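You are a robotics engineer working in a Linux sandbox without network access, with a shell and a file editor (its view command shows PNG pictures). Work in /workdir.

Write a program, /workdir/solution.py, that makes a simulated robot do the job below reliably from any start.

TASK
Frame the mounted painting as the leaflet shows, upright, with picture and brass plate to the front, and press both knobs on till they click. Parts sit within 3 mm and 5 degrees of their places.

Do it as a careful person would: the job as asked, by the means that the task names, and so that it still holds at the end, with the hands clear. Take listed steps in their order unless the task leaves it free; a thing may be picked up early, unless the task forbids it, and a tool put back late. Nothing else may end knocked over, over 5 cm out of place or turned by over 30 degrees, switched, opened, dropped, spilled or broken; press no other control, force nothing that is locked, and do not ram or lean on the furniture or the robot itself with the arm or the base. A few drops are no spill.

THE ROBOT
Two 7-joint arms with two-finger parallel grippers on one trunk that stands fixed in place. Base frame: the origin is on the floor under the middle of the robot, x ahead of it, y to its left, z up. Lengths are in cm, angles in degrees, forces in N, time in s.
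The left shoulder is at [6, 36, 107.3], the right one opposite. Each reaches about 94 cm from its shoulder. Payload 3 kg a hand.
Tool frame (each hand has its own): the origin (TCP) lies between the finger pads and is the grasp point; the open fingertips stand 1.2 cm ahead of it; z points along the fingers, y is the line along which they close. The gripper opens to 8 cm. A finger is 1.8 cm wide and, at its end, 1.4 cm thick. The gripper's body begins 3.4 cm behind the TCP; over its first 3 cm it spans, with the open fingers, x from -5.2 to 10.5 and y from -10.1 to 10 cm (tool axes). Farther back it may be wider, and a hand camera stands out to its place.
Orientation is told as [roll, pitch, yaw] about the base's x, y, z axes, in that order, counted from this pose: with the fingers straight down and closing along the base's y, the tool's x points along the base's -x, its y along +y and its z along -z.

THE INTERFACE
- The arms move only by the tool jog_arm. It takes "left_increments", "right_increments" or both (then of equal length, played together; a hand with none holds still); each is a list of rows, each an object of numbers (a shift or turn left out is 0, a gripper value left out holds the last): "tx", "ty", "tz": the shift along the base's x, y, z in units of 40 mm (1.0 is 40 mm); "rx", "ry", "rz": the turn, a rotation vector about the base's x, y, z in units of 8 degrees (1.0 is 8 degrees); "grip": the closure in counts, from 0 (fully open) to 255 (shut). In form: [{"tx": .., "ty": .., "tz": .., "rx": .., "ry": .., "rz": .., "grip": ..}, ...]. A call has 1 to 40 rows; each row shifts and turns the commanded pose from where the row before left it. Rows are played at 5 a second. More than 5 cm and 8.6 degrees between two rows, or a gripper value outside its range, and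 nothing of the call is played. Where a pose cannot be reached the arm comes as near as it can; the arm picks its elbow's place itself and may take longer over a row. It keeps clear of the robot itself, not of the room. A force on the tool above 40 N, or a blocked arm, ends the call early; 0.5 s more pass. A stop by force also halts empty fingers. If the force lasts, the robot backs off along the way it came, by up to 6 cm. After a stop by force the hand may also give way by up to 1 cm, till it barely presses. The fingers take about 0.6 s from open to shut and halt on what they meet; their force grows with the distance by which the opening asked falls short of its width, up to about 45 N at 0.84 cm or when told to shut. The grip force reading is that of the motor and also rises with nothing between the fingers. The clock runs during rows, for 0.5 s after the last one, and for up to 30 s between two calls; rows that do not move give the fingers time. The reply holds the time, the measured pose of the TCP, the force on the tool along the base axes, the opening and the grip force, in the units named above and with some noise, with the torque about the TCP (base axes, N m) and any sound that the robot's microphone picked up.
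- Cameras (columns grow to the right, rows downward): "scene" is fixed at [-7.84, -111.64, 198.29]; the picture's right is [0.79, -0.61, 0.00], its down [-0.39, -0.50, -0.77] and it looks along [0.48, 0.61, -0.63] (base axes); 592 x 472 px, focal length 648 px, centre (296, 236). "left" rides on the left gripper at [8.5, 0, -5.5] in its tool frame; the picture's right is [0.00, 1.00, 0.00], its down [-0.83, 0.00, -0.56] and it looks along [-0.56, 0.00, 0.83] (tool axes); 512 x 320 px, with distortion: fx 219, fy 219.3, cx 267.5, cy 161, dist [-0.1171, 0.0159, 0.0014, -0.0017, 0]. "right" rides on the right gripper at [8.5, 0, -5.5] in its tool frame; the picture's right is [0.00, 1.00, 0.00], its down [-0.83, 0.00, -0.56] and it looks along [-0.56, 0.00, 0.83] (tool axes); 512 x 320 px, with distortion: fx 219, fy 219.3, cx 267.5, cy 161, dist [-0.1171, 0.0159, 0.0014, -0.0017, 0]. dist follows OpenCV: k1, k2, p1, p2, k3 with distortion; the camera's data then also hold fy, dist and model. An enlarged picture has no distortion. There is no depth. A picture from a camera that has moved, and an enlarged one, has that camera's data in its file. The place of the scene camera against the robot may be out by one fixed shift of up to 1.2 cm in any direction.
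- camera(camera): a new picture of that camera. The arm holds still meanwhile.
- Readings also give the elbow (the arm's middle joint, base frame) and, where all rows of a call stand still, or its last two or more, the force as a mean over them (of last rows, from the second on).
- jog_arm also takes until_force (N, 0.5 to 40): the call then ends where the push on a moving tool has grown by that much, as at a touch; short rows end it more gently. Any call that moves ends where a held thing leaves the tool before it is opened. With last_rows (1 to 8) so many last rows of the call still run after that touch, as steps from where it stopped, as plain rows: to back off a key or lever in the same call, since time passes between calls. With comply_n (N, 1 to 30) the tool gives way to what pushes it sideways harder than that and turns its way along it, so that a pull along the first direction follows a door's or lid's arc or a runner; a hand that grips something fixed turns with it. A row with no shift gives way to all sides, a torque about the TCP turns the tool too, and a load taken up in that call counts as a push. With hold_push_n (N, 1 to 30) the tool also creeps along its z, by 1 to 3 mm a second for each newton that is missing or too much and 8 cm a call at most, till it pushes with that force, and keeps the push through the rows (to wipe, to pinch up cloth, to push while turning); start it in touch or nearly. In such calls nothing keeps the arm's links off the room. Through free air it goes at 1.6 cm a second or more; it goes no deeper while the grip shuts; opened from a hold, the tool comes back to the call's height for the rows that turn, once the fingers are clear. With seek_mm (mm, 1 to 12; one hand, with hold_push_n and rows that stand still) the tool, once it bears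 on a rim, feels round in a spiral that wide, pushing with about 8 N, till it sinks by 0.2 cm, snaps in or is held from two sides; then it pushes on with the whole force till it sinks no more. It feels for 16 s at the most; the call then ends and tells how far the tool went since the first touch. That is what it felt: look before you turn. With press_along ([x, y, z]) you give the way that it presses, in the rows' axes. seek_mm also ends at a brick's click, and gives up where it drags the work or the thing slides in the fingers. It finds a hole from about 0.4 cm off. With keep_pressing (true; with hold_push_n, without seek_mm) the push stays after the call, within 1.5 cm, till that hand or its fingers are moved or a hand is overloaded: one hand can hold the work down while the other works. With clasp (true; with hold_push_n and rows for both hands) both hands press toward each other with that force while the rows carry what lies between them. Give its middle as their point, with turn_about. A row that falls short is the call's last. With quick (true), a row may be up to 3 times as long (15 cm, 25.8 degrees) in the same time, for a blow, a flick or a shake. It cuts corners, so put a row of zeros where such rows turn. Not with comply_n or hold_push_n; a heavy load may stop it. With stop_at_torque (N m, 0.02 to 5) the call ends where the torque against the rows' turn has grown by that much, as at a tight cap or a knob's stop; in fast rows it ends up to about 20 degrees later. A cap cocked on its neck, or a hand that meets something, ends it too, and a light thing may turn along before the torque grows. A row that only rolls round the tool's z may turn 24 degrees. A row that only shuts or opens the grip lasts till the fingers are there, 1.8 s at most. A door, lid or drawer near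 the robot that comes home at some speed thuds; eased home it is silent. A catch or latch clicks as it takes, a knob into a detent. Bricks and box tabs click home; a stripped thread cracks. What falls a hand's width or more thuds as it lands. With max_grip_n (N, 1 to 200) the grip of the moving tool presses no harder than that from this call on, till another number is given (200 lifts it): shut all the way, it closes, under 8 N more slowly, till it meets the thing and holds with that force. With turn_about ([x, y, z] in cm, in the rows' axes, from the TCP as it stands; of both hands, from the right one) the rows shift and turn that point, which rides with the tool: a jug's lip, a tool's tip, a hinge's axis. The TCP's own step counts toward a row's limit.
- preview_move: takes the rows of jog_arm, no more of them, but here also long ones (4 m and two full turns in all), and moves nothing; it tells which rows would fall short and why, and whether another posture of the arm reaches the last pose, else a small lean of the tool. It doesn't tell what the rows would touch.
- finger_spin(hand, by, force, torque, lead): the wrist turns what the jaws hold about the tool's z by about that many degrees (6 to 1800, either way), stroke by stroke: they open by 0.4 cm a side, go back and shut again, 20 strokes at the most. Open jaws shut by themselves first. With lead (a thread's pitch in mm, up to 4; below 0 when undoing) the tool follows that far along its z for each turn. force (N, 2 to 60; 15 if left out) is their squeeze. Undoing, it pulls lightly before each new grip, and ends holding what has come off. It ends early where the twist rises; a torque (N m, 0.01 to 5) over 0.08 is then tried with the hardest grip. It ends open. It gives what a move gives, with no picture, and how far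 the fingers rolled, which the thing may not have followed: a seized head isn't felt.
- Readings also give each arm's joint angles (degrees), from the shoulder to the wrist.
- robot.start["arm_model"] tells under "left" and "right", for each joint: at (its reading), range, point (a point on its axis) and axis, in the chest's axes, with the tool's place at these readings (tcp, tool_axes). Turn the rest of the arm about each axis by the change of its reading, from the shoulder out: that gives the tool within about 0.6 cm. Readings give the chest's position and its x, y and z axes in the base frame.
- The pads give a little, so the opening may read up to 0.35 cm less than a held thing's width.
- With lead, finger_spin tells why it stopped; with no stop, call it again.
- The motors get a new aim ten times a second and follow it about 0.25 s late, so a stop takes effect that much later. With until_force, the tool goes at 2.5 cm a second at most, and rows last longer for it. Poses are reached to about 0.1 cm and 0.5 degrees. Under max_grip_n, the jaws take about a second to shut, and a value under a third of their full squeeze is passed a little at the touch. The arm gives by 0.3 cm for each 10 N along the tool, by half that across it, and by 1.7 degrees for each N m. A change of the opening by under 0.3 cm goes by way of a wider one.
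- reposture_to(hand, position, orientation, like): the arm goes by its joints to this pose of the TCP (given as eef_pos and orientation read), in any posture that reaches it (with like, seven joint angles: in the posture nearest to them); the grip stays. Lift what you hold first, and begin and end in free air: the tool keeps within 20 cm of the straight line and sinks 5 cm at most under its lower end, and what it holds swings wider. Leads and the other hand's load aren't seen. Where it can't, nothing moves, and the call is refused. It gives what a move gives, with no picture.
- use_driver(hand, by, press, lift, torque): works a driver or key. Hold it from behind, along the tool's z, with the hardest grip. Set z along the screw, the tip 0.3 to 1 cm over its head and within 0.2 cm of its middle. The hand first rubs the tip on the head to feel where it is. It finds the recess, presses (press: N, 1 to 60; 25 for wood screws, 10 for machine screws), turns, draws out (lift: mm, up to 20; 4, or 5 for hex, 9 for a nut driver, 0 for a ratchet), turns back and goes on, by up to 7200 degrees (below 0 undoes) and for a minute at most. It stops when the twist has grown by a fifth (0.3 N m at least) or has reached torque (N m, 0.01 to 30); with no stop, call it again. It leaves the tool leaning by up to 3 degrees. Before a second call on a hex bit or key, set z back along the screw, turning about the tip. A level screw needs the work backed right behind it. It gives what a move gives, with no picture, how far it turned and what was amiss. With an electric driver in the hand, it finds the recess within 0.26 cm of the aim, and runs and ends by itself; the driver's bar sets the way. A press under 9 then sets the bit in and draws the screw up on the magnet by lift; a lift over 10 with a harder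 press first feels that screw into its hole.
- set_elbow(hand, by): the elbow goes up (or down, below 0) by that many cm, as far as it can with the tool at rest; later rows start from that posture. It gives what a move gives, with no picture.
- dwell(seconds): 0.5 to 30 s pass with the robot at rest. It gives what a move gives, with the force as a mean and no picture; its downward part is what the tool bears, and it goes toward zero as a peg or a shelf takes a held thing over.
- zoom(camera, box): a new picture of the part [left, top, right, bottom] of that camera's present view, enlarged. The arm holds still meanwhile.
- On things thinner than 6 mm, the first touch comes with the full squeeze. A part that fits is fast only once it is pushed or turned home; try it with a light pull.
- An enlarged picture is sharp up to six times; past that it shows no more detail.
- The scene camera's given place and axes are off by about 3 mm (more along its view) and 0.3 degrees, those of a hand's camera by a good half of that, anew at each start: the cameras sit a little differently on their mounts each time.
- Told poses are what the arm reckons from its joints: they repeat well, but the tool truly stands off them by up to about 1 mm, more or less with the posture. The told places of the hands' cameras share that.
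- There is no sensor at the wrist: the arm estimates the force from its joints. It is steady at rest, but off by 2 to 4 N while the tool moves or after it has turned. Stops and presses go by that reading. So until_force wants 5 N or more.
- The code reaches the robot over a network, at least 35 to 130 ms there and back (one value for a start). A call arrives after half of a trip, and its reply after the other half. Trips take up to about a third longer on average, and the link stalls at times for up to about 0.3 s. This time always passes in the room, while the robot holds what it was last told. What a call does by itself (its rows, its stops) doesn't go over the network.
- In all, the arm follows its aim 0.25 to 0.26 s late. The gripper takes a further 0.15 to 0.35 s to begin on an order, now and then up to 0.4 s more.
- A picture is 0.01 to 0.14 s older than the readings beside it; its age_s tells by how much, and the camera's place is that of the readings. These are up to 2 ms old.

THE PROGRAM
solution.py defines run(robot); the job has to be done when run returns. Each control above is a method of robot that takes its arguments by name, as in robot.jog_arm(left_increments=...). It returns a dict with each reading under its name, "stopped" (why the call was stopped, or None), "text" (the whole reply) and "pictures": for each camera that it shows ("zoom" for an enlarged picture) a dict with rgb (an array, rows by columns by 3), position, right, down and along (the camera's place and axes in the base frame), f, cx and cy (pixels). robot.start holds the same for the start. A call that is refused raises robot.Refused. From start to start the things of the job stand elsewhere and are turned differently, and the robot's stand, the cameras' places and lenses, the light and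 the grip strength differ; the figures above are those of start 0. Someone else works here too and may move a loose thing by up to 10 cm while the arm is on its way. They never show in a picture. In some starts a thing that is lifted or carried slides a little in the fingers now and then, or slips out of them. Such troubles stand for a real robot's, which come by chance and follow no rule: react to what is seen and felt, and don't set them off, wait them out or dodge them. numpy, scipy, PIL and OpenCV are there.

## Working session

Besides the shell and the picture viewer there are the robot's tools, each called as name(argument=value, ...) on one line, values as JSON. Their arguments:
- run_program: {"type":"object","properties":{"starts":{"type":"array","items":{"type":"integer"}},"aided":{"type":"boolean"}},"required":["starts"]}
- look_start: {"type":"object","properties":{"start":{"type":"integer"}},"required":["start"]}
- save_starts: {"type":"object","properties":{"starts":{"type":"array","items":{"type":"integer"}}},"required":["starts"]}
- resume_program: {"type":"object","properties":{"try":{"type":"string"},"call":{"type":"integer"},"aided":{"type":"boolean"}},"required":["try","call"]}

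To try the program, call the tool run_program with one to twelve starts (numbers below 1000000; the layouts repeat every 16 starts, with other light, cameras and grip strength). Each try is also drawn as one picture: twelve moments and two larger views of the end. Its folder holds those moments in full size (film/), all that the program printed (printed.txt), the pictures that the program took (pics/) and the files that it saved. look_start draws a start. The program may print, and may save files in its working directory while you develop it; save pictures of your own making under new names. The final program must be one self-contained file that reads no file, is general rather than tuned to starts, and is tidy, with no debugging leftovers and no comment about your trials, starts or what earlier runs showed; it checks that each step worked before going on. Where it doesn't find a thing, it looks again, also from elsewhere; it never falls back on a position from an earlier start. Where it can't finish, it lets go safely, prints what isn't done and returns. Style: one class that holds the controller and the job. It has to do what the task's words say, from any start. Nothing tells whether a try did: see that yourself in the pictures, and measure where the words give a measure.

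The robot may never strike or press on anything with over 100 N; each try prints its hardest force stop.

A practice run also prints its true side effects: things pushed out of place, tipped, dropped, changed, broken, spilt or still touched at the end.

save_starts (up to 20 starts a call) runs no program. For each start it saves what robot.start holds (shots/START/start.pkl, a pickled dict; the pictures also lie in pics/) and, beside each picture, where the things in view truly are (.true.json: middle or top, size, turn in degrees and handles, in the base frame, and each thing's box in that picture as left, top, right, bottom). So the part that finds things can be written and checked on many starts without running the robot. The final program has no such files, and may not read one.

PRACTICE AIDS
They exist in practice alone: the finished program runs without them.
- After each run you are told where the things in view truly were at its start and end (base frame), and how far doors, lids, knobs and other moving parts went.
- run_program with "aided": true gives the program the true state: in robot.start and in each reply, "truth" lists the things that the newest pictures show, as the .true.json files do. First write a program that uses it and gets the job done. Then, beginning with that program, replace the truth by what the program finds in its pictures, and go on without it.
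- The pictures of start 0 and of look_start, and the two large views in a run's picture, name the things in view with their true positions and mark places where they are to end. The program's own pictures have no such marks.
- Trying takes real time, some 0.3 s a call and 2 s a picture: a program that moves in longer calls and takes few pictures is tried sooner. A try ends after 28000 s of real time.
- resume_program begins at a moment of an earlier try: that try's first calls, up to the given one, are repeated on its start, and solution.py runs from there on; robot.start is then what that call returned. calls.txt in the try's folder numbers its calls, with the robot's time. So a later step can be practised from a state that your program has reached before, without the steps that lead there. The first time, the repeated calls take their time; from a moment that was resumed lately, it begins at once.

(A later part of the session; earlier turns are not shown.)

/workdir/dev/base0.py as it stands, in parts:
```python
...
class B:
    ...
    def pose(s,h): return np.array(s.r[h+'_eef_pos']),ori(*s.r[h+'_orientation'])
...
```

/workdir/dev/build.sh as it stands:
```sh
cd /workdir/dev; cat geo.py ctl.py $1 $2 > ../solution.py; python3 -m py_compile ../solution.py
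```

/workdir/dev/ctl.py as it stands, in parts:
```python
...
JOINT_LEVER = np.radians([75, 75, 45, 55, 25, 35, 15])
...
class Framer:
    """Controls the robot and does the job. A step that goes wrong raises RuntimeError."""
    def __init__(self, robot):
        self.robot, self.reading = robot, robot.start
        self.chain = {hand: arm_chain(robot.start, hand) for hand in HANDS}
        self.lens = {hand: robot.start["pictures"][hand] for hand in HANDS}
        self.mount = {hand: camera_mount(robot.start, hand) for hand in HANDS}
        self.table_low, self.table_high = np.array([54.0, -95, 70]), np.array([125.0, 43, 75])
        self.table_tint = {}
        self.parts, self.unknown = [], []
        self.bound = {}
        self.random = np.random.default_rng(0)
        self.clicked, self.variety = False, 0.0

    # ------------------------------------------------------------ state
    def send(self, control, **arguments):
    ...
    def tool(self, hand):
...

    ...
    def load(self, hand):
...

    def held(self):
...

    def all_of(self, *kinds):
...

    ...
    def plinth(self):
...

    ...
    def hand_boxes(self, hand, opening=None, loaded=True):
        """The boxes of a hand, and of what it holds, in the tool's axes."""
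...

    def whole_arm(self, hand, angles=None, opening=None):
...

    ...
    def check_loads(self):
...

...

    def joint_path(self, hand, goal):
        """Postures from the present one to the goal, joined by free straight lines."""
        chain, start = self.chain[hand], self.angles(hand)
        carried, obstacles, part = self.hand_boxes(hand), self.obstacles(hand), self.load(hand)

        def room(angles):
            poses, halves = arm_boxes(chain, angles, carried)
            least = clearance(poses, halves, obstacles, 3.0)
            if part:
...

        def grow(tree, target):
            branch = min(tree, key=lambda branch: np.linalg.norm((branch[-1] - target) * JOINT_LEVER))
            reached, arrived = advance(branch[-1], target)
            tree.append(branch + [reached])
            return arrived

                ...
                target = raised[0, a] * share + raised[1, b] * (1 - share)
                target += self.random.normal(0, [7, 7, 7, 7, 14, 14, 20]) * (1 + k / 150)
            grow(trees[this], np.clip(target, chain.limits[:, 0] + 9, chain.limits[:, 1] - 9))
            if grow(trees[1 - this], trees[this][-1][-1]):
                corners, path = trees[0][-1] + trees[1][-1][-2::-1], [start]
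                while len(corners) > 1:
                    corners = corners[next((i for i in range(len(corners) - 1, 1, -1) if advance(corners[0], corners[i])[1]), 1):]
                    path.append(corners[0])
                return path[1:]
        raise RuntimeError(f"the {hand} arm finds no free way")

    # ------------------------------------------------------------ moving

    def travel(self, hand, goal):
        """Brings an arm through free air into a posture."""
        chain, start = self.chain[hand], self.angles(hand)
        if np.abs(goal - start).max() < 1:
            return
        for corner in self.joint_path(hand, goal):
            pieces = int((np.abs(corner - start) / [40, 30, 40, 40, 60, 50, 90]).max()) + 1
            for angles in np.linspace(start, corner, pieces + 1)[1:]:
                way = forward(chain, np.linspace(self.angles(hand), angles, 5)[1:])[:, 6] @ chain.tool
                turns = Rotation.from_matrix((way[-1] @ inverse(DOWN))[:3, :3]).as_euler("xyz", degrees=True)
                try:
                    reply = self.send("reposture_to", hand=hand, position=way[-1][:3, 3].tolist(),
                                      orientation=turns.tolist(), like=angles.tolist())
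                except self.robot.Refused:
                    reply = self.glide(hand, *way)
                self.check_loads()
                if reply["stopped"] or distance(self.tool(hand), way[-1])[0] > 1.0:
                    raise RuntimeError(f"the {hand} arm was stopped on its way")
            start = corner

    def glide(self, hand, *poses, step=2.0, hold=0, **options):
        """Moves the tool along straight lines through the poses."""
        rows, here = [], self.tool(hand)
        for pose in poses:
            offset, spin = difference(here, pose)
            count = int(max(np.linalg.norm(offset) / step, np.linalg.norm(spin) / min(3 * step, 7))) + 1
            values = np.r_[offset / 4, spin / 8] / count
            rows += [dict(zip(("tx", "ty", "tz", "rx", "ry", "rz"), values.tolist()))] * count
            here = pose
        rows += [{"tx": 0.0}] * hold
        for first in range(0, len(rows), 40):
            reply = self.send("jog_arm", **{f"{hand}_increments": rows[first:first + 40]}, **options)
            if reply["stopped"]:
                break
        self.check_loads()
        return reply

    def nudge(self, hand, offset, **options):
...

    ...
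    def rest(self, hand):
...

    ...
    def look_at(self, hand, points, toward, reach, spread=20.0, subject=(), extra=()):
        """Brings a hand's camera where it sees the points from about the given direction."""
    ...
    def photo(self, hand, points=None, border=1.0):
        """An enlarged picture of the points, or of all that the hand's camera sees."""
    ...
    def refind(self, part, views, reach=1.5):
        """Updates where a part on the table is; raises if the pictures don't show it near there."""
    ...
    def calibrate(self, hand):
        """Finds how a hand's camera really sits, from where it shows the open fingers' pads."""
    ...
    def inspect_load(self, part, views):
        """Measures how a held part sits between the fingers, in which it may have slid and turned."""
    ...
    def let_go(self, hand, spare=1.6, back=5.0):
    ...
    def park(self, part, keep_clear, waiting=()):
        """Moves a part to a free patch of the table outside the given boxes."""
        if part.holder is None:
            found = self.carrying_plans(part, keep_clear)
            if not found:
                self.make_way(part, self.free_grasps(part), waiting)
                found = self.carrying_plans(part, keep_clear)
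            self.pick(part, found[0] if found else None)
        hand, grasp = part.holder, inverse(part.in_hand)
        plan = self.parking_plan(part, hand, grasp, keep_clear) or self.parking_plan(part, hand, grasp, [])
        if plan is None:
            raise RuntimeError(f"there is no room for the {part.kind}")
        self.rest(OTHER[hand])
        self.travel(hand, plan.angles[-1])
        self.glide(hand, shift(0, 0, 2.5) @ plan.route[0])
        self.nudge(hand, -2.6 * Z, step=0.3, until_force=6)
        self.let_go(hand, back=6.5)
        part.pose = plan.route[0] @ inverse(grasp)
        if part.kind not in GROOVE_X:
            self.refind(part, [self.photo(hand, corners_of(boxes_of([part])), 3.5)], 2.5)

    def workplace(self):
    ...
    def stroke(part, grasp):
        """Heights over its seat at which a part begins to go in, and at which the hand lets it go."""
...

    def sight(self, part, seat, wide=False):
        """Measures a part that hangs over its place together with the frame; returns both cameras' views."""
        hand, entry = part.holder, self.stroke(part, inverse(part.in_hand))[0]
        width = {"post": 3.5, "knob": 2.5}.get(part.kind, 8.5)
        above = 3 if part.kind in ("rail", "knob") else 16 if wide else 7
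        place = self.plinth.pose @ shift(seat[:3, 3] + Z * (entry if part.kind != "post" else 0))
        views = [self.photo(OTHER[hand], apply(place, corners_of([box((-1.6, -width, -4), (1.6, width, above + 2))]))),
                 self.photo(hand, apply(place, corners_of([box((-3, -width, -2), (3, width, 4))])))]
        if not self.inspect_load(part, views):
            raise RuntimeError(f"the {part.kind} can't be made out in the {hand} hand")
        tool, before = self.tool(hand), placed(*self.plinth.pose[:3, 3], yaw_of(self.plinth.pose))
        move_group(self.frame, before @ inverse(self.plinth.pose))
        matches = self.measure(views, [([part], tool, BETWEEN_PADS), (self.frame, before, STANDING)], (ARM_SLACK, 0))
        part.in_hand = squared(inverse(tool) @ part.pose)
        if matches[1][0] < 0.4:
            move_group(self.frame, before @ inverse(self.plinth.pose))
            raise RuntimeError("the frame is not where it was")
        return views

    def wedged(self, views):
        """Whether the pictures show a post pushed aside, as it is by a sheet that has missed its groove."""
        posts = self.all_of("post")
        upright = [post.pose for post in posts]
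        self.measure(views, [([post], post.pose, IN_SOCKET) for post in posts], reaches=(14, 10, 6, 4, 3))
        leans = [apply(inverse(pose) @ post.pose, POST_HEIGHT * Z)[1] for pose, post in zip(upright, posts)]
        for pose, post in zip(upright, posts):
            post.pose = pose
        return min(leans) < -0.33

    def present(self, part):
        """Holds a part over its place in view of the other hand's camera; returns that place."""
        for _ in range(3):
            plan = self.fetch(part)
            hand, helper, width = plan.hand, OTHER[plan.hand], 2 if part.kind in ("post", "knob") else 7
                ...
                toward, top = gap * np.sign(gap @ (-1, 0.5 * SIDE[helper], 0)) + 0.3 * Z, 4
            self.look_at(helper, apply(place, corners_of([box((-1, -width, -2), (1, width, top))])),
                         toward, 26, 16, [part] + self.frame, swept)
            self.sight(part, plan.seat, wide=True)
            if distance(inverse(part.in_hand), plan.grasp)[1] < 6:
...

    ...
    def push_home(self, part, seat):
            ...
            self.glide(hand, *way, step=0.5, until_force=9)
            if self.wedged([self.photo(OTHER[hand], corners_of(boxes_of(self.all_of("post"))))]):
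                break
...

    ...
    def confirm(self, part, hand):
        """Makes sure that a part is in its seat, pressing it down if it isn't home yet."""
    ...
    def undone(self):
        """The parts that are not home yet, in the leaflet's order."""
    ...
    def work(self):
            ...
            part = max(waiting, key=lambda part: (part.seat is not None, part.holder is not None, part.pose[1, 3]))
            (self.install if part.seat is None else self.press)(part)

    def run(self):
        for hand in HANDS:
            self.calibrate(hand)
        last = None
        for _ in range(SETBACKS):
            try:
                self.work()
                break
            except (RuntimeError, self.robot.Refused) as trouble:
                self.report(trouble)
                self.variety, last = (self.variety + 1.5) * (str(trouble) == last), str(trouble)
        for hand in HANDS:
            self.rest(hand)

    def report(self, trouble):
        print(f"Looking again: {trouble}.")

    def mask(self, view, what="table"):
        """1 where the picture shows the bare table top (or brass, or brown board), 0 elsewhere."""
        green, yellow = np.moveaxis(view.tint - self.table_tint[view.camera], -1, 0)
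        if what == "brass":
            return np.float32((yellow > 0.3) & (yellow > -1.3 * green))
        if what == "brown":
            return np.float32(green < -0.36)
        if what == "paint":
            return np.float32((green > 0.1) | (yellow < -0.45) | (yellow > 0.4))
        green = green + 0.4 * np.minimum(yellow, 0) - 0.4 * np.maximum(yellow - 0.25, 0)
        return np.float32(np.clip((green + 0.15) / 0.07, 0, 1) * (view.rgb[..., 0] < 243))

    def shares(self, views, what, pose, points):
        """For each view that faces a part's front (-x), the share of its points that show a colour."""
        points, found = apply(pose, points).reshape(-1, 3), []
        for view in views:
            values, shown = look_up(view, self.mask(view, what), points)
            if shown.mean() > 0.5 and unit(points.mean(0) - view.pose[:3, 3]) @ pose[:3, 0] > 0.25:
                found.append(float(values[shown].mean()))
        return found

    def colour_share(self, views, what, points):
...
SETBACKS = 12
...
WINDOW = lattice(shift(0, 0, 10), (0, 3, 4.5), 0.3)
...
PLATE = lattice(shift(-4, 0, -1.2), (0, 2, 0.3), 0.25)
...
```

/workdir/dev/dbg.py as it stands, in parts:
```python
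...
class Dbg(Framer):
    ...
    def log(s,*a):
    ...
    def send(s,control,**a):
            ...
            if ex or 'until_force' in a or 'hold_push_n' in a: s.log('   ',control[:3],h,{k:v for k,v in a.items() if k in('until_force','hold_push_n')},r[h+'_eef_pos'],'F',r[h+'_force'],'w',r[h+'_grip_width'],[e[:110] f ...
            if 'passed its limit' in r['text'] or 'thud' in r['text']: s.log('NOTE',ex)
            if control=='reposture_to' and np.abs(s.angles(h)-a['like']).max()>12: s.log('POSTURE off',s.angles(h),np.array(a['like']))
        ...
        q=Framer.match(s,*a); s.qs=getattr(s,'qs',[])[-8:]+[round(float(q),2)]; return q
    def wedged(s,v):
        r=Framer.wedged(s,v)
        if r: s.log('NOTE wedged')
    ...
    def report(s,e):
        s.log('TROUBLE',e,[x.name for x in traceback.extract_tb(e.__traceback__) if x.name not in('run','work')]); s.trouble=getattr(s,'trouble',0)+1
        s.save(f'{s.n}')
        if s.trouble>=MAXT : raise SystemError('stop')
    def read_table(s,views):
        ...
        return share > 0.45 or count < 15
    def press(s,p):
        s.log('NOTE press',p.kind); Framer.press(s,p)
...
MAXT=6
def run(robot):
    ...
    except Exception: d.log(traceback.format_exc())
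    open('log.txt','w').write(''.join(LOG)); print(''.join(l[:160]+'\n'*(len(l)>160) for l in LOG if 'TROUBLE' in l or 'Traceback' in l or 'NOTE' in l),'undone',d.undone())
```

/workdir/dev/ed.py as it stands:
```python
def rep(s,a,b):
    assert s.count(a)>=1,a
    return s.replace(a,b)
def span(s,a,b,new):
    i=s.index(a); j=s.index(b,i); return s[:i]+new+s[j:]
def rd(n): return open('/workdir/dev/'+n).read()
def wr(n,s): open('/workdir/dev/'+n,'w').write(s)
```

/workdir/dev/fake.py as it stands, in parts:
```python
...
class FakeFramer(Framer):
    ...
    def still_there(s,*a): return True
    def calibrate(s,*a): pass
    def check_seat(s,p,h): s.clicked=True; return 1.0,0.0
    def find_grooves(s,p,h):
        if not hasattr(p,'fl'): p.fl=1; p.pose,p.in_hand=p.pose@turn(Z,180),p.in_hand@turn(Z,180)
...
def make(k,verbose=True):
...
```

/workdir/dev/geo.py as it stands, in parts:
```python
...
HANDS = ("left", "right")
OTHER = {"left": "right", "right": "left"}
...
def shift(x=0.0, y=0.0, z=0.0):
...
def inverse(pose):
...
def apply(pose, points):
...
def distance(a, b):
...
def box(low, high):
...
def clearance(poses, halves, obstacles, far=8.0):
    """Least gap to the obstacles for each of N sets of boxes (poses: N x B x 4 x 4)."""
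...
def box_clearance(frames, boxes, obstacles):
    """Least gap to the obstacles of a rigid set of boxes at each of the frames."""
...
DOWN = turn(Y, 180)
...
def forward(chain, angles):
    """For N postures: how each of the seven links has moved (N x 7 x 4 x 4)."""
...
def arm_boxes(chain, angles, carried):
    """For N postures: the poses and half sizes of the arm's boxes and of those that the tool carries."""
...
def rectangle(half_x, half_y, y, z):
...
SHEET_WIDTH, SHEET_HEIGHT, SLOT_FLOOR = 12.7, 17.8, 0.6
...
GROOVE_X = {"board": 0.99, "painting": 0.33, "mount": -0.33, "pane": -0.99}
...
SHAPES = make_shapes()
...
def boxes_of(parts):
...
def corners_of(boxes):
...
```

```bash
cd /workdir/dev; cp ctl.py ctl_v6.py; cp geo.py geo_v6.py; cp dbg.py dbg_v6.py; cat > e1.py <<'E'
from ed import *
s=rd('ctl.py')
s=span(s,'    def joint_path(','        def grow(','''    def joint_path(self, hand, goal, berth):
        """Postures up to the goal, joined by free straight lines that keep a berth from the other arm; or None."""
        chain, start = self.chain[hand], self.angles(hand)
        carried, obstacles, part = self.hand_boxes(hand), self.obstacles(hand, other_arm=False), self.load(hand)
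        other_arm, wanted = self.whole_arm(OTHER[hand]), np.array([1.8, berth])

        def room(angles):
            poses, halves = arm_boxes(chain, angles, carried)
            least = clearance(poses, halves, obstacles, 3.0)
            if part:
                least = np.minimum(least, poses[:, -len(SHAPES[part.kind].boxes), 0, 3] - self.table_low[0])
            return np.c_[least, clearance(poses, halves, other_arm, berth + 1)]

        ends = np.minimum(room(np.array([start, goal])), wanted + 0.2) - 0.15

        def advance(a, b):
            """How far the arm gets on the straight line from posture a to b, and whether it arrives."""
            line = np.linspace(a, b, int(np.abs(b - a) @ JOINT_LEVER / 2.5) + 2)
            need = np.minimum(*(least + np.outer(np.abs(line - end) @ JOINT_LEVER, (0.04, 0.012 * berth))
                                for least, end in zip(ends, (start, goal))))
            blocked = np.nonzero((room(line) < np.minimum(need, wanted)).any(1))[0]
            return (line[max(blocked[0] - 2, 0)], False) if len(blocked) else (b, True)

''')
s=rep(s,'''                return path[1:]
        raise RuntimeError(f"the {hand} arm finds no free way")
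''','''                return path[1:]
        return None
''')
s=span(s,'    def travel(','    def glide(','''    def travel(self, hand, goal):
        """Brings an arm through free air into a posture, by another way if the robot halts it on the first."""
        for berth in (6, 10, 2):
            path = self.joint_path(hand, goal, berth) if np.abs(goal - self.angles(hand)).max() > 1 else []
            if path is not None and all(self.swing(hand, a, b) for a, b in zip([self.angles(hand)] + path, path)):
                return
        raise RuntimeError(f"the {hand} arm finds no free way")

    def swing(self, hand, start, end):
        """Moves an arm along a straight line of postures, and tells whether it got to the end."""
        chain = self.chain[hand]
        pieces = int((np.abs(end - start) / [40, 30, 40, 40, 60, 50, 90]).max()) + 1
        for angles in np.linspace(start, end, pieces + 1)[1:]:
            way = forward(chain, np.linspace(self.angles(hand), angles, 5)[1:])[:, 6] @ chain.tool
            turns = Rotation.from_matrix((way[-1] @ inverse(DOWN))[:3, :3]).as_euler("xyz", degrees=True)
            try:
                reply = self.send("reposture_to", hand=hand, position=way[-1][:3, 3].tolist(),
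                                  orientation=turns.tolist(), like=angles.tolist())
            except self.robot.Refused:
                reply = self.glide(hand, *way)
            self.check_loads()
            if reply["stopped"]:
                raise RuntimeError(f"the {hand} arm was stopped on its way")
            if distance(self.tool(hand), way[-1])[0] > 1.0:
                return False
        return True

''')
s=span(s,'    def sight(','        tool, before = self.tool(hand), placed','''    def sight(self, part, seat):
        """Measures a part that hangs over its place together with the frame; returns both cameras' views."""
        hand, entry = part.holder, self.stroke(part, inverse(part.in_hand))[0]
        width, tall = {"post": 3.5, "knob": 2.5}.get(part.kind, 8.5), part.kind not in ("rail", "knob")
        place = self.plinth.pose @ shift(seat[:3, 3] + Z * (entry if part.kind != "post" else 0))
        views = [self.photo(OTHER[hand], apply(place, corners_of([box((-1.6, -width, -4), (1.6, width, 5 + 4 * tall))]))),
                 self.photo(hand, apply(place, corners_of([box((-3, -width, -2), (3, width, 4))])))]
        top = [self.photo(OTHER[hand], apply(part.pose, corners_of([box((-1, -width, 10), (1, width, 20))])))] if tall else []
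        if not self.inspect_load(part, views + top):
            raise RuntimeError(f"the {part.kind} can't be made out in the {hand} hand")
''')
s=rep(s,', wide=True)',')')
s=rep(s,'def wedged(self, views):','def wedged(self, views, limit=0.33):')
s=rep(s,'return min(leans) < -0.33','return min(leans) < -limit')
s=rep(s,'corners_of(boxes_of(self.all_of("post"))))]):','corners_of(boxes_of(self.all_of("post"))))], 0.55):')
s=rep(s,'''            self.look_at(helper, apply(place, corners_of([box((-1, -width, -2), (1, width, top))])),
                         toward, 26, 16, [part] + self.frame, swept)''','''            points = corners_of([box((-1, -width, -2), (1, width, top))])
            if part.kind in GROOVE_X:
                points = np.r_[points, rectangle(0, width, 0, SHEET_HEIGHT + 1)[1:3], rectangle(0, width, 0, -4)[1:3]]
            self.look_at(helper, apply(place, points), toward, 26, 16, [part] + self.frame, swept)''')
s=rep(s,'''        self.glide(hand, shift(0, 0, 2.5) @ plan.route[0])
        self.nudge(hand, -2.6 * Z, step=0.3, until_force=6)
        self.let_go(hand, back=6.5)
        part.pose = plan.route[0] @ inverse(grasp)
        if part.kind not in GROOVE_X:
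            self.refind(part, [self.photo(hand, corners_of(boxes_of([part])), 3.5)], 2.5)
''','''        for aside in (0, 0.15, -0.15, 0.3, -0.3) if part.kind in GROOVE_X else (0,):
            self.glide(hand, shift(0, 0, 2.5) @ plan.route[0] @ shift(0, aside, 0))
            self.nudge(hand, -2.6 * Z, step=0.3, until_force=6)
            if self.tool(hand)[2, 3] < plan.route[0][2, 3] + 1:
                break
        self.let_go(hand, back=6.5)
        part.pose = plan.route[0] @ inverse(grasp)
        if part.kind in GROOVE_X:
            part.block = min(self.all_of("block"), key=lambda block: distance(block.pose, part.pose)[0])
        self.refind(part, [self.photo(hand, corners_of(boxes_of([part])), 3.5)], 2.5)
''')
s=span(s,'            (self.install if part.seat is None else self.press)(part)','    def report(','''            (self.install if part.seat is None else self.press)(part)
        self.look_over()

    def look_over(self):
        """Looks at the finished frame from the front: picture and plate have to show, and the knobs to be down."""
        self.rest("left")
        points = corners_of(boxes_of(self.frame))
        self.look_at("right", points, self.plinth.pose[:3, :3] @ (-1, -0.25, 0.5), 26, 16, self.frame)
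        views, painting = [self.photo("right", points)], self.all_of("painting")[0]
        shown = {"picture": max(self.shares(views, "paint", painting.pose, WINDOW), default=0) > 0.03,
                 "brass plate": max(self.shares(views, "brass", self.plinth.pose, PLATE), default=0) > 0.2}
        self.faults = [f"the {thing} doesn't show at the front" for thing in shown if not shown[thing]]
        for knob in self.all_of("knob"):
            self.clicked = True
            self.confirm(knob, "left")

    def attempt(self, step, *arguments):
        """Runs a step and tells whether it worked. When a trouble comes again, other plans are favoured."""
        try:
            step(*arguments)
            return True
        except (RuntimeError, self.robot.Refused) as trouble:
            self.report(trouble)
            self.variety, self.trouble = (self.variety + 1.5) * (str(trouble) == self.trouble), str(trouble)
            return False

    def run(self):
        for hand in HANDS:
            self.attempt(self.calibrate, hand)
        setbacks, fewest = 0, len(self.undone())
        while setbacks < SETBACKS and not self.attempt(self.work):
            setbacks, fewest = (setbacks + 1) * (len(self.undone()) >= fewest), min(fewest, len(self.undone()))
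        for part in self.held() * 3:
            if part.holder:
                self.attempt(self.park, part, [])
        for hand in HANDS * 2:
            self.attempt(self.rest, hand)
        faults = [f"the {kind} is not in its place" for kind in self.undone()] + self.faults
        print(f"Not done: {'; '.join(faults)}." if faults else "The painting is framed.")

''')
s=rep(s,'        self.clicked, self.variety = False, 0.0\n','        self.clicked, self.variety, self.trouble, self.faults = False, 0.0, None, []\n')
s=rep(s,'print(f"Looking again: {trouble}.")','print(f"Setback: {trouble}.")')
wr('ctl.py',s)
d=rd('dbg.py')
d=rep(d,"s.trouble=getattr(s,'trouble',0)+1","s.ntr=getattr(s,'ntr',0)+1")
d=rep(d,"if s.trouble>=MAXT","if s.ntr>=MAXT")
d=rep(d,"MAXT=6","MAXT=14")
d=rep(d,"def wedged(s,v):\n        r=Framer.wedged(s,v)","def wedged(s,v,*a):\n        r=Framer.wedged(s,v,*a)")
d=rep(d,"            if 'passed its limit'","""            if 'other arm' in r['text']:
                A=s.whole_arm(h); B=s.whole_arm(OTHER[h]); G=np.array([[box_clearance([np.eye(4)],[x],[y])[0] for y in B] for x in A])
                s.log('NOTE arms',round(G.min(),1),[int(x) for x in np.unravel_index(G.argmin(),G.shape)],s.angles(h),s.angles(OTHER[h]),ex)
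            if 'passed its limit'""")
d=rep(d,"'undone',d.undone())","'undone',d.undone(),d.faults)")
d=rep(d,"if x.name not in('run','work')]","if x.name not in('run','work','attempt')][-5:]")
d=rep(d,"    def press(s,p):","""    def look_over(s):
        s.log('=== look over'); Framer.look_over(s)
    def shares(s,v,what,*a):
        r=Framer.shares(s,v,what,*a)
        if not s.undone(): s.log('  shares',what,r)
        return r
    def press(s,p):""")
wr('dbg.py',d)
f=rd('fake.py')
f=rep(f,"    def calibrate(s,*a): pass\n","    def calibrate(s,*a): pass\n    def shares(s,*a): return [1]\n")
wr('fake.py',f)
E
python3 e1.py && export OMP_NUM_THREADS=1 OPENBLAS_NUM_THREADS=1 && (python3 fake.py 0 1 2 3 4 5 6 7 > /tmp/f1 2>&1 & python3 fake.py 8 9 10 11 12 13 14 15 > /tmp/f2 2>&1; wait; cat /tmp/f1 /tmp/f2 | cut -c1-100)
```

```text
Still running in the background as job /tmp/bash_jobs.1000/9353e67d3802 (pid 6859).
```

```bash
cat /tmp/f1 /tmp/f2 | cut -c1-200; ps aux | grep fake | head
```

```text
agent     6889  0.0  0.0   4320  2684 ?        S    05:43   0:00 grep fake
```

```bash
kill -- -$(cat /tmp/bash_jobs.1000/9353e67d3802/pid); cd /workdir/dev; export OMP_NUM_THREADS=1 OPENBLAS_NUM_THREADS=1; cat > k.py <<'E'
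from fake import *
class F(FakeFramer):
    def joint_path(s,h,g,b):
        t=time.process_time(); p=Framer.joint_path(s,h,g,b); t=time.process_time()-t
        if t>0.7 or p is None: print('path',h,b,p and len(p),round(t,1),[x.name for x in traceback.extract_stack()][-5:-2],flush=True)
        return p
f=make(int(sys.argv[1]),False); f.__class__=F; f.run(); print(time.process_time(),f.robot.n)
E
(timeout 200 python3 k.py 0 > /tmp/f1 2>&1 &  timeout 200 python3 k.py 11 > /tmp/f2 2>&1; wait); cat /tmp/f1 /tmp/f2 | cut -c1-200
```

```text
path right 6 2 0.8 ['install', 'present', 'rest']
path right 6 2 1.6 ['slide_aside', 'grip', 'rest']
path left 6 3 3.2 ['pick', 'grip', 'rest']
path left 6 3 3.0 ['pick', 'grip', 'rest']
The painting is framed.
52.452219034 385
path right 6 2 2.7 ['pick', 'grip', 'rest']
path left 6 3 3.1 ['pick', 'grip', 'rest']
path left 6 3 4.7 ['install', 'present', 'look_at']
path right 6 None 8.5 ['install', 'present', 'look_at']
path right 10 2 8.2 ['install', 'present', 'look_at']
path left 6 2 1.9 ['install', 'present', 'look_at']
path left 6 3 3.9 ['work', 'look_over', 'rest']
The painting is framed.
79.752641267 387
```

```bash
cd /workdir/dev; sh build.sh dbg.py
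```

```text
(no output)
```

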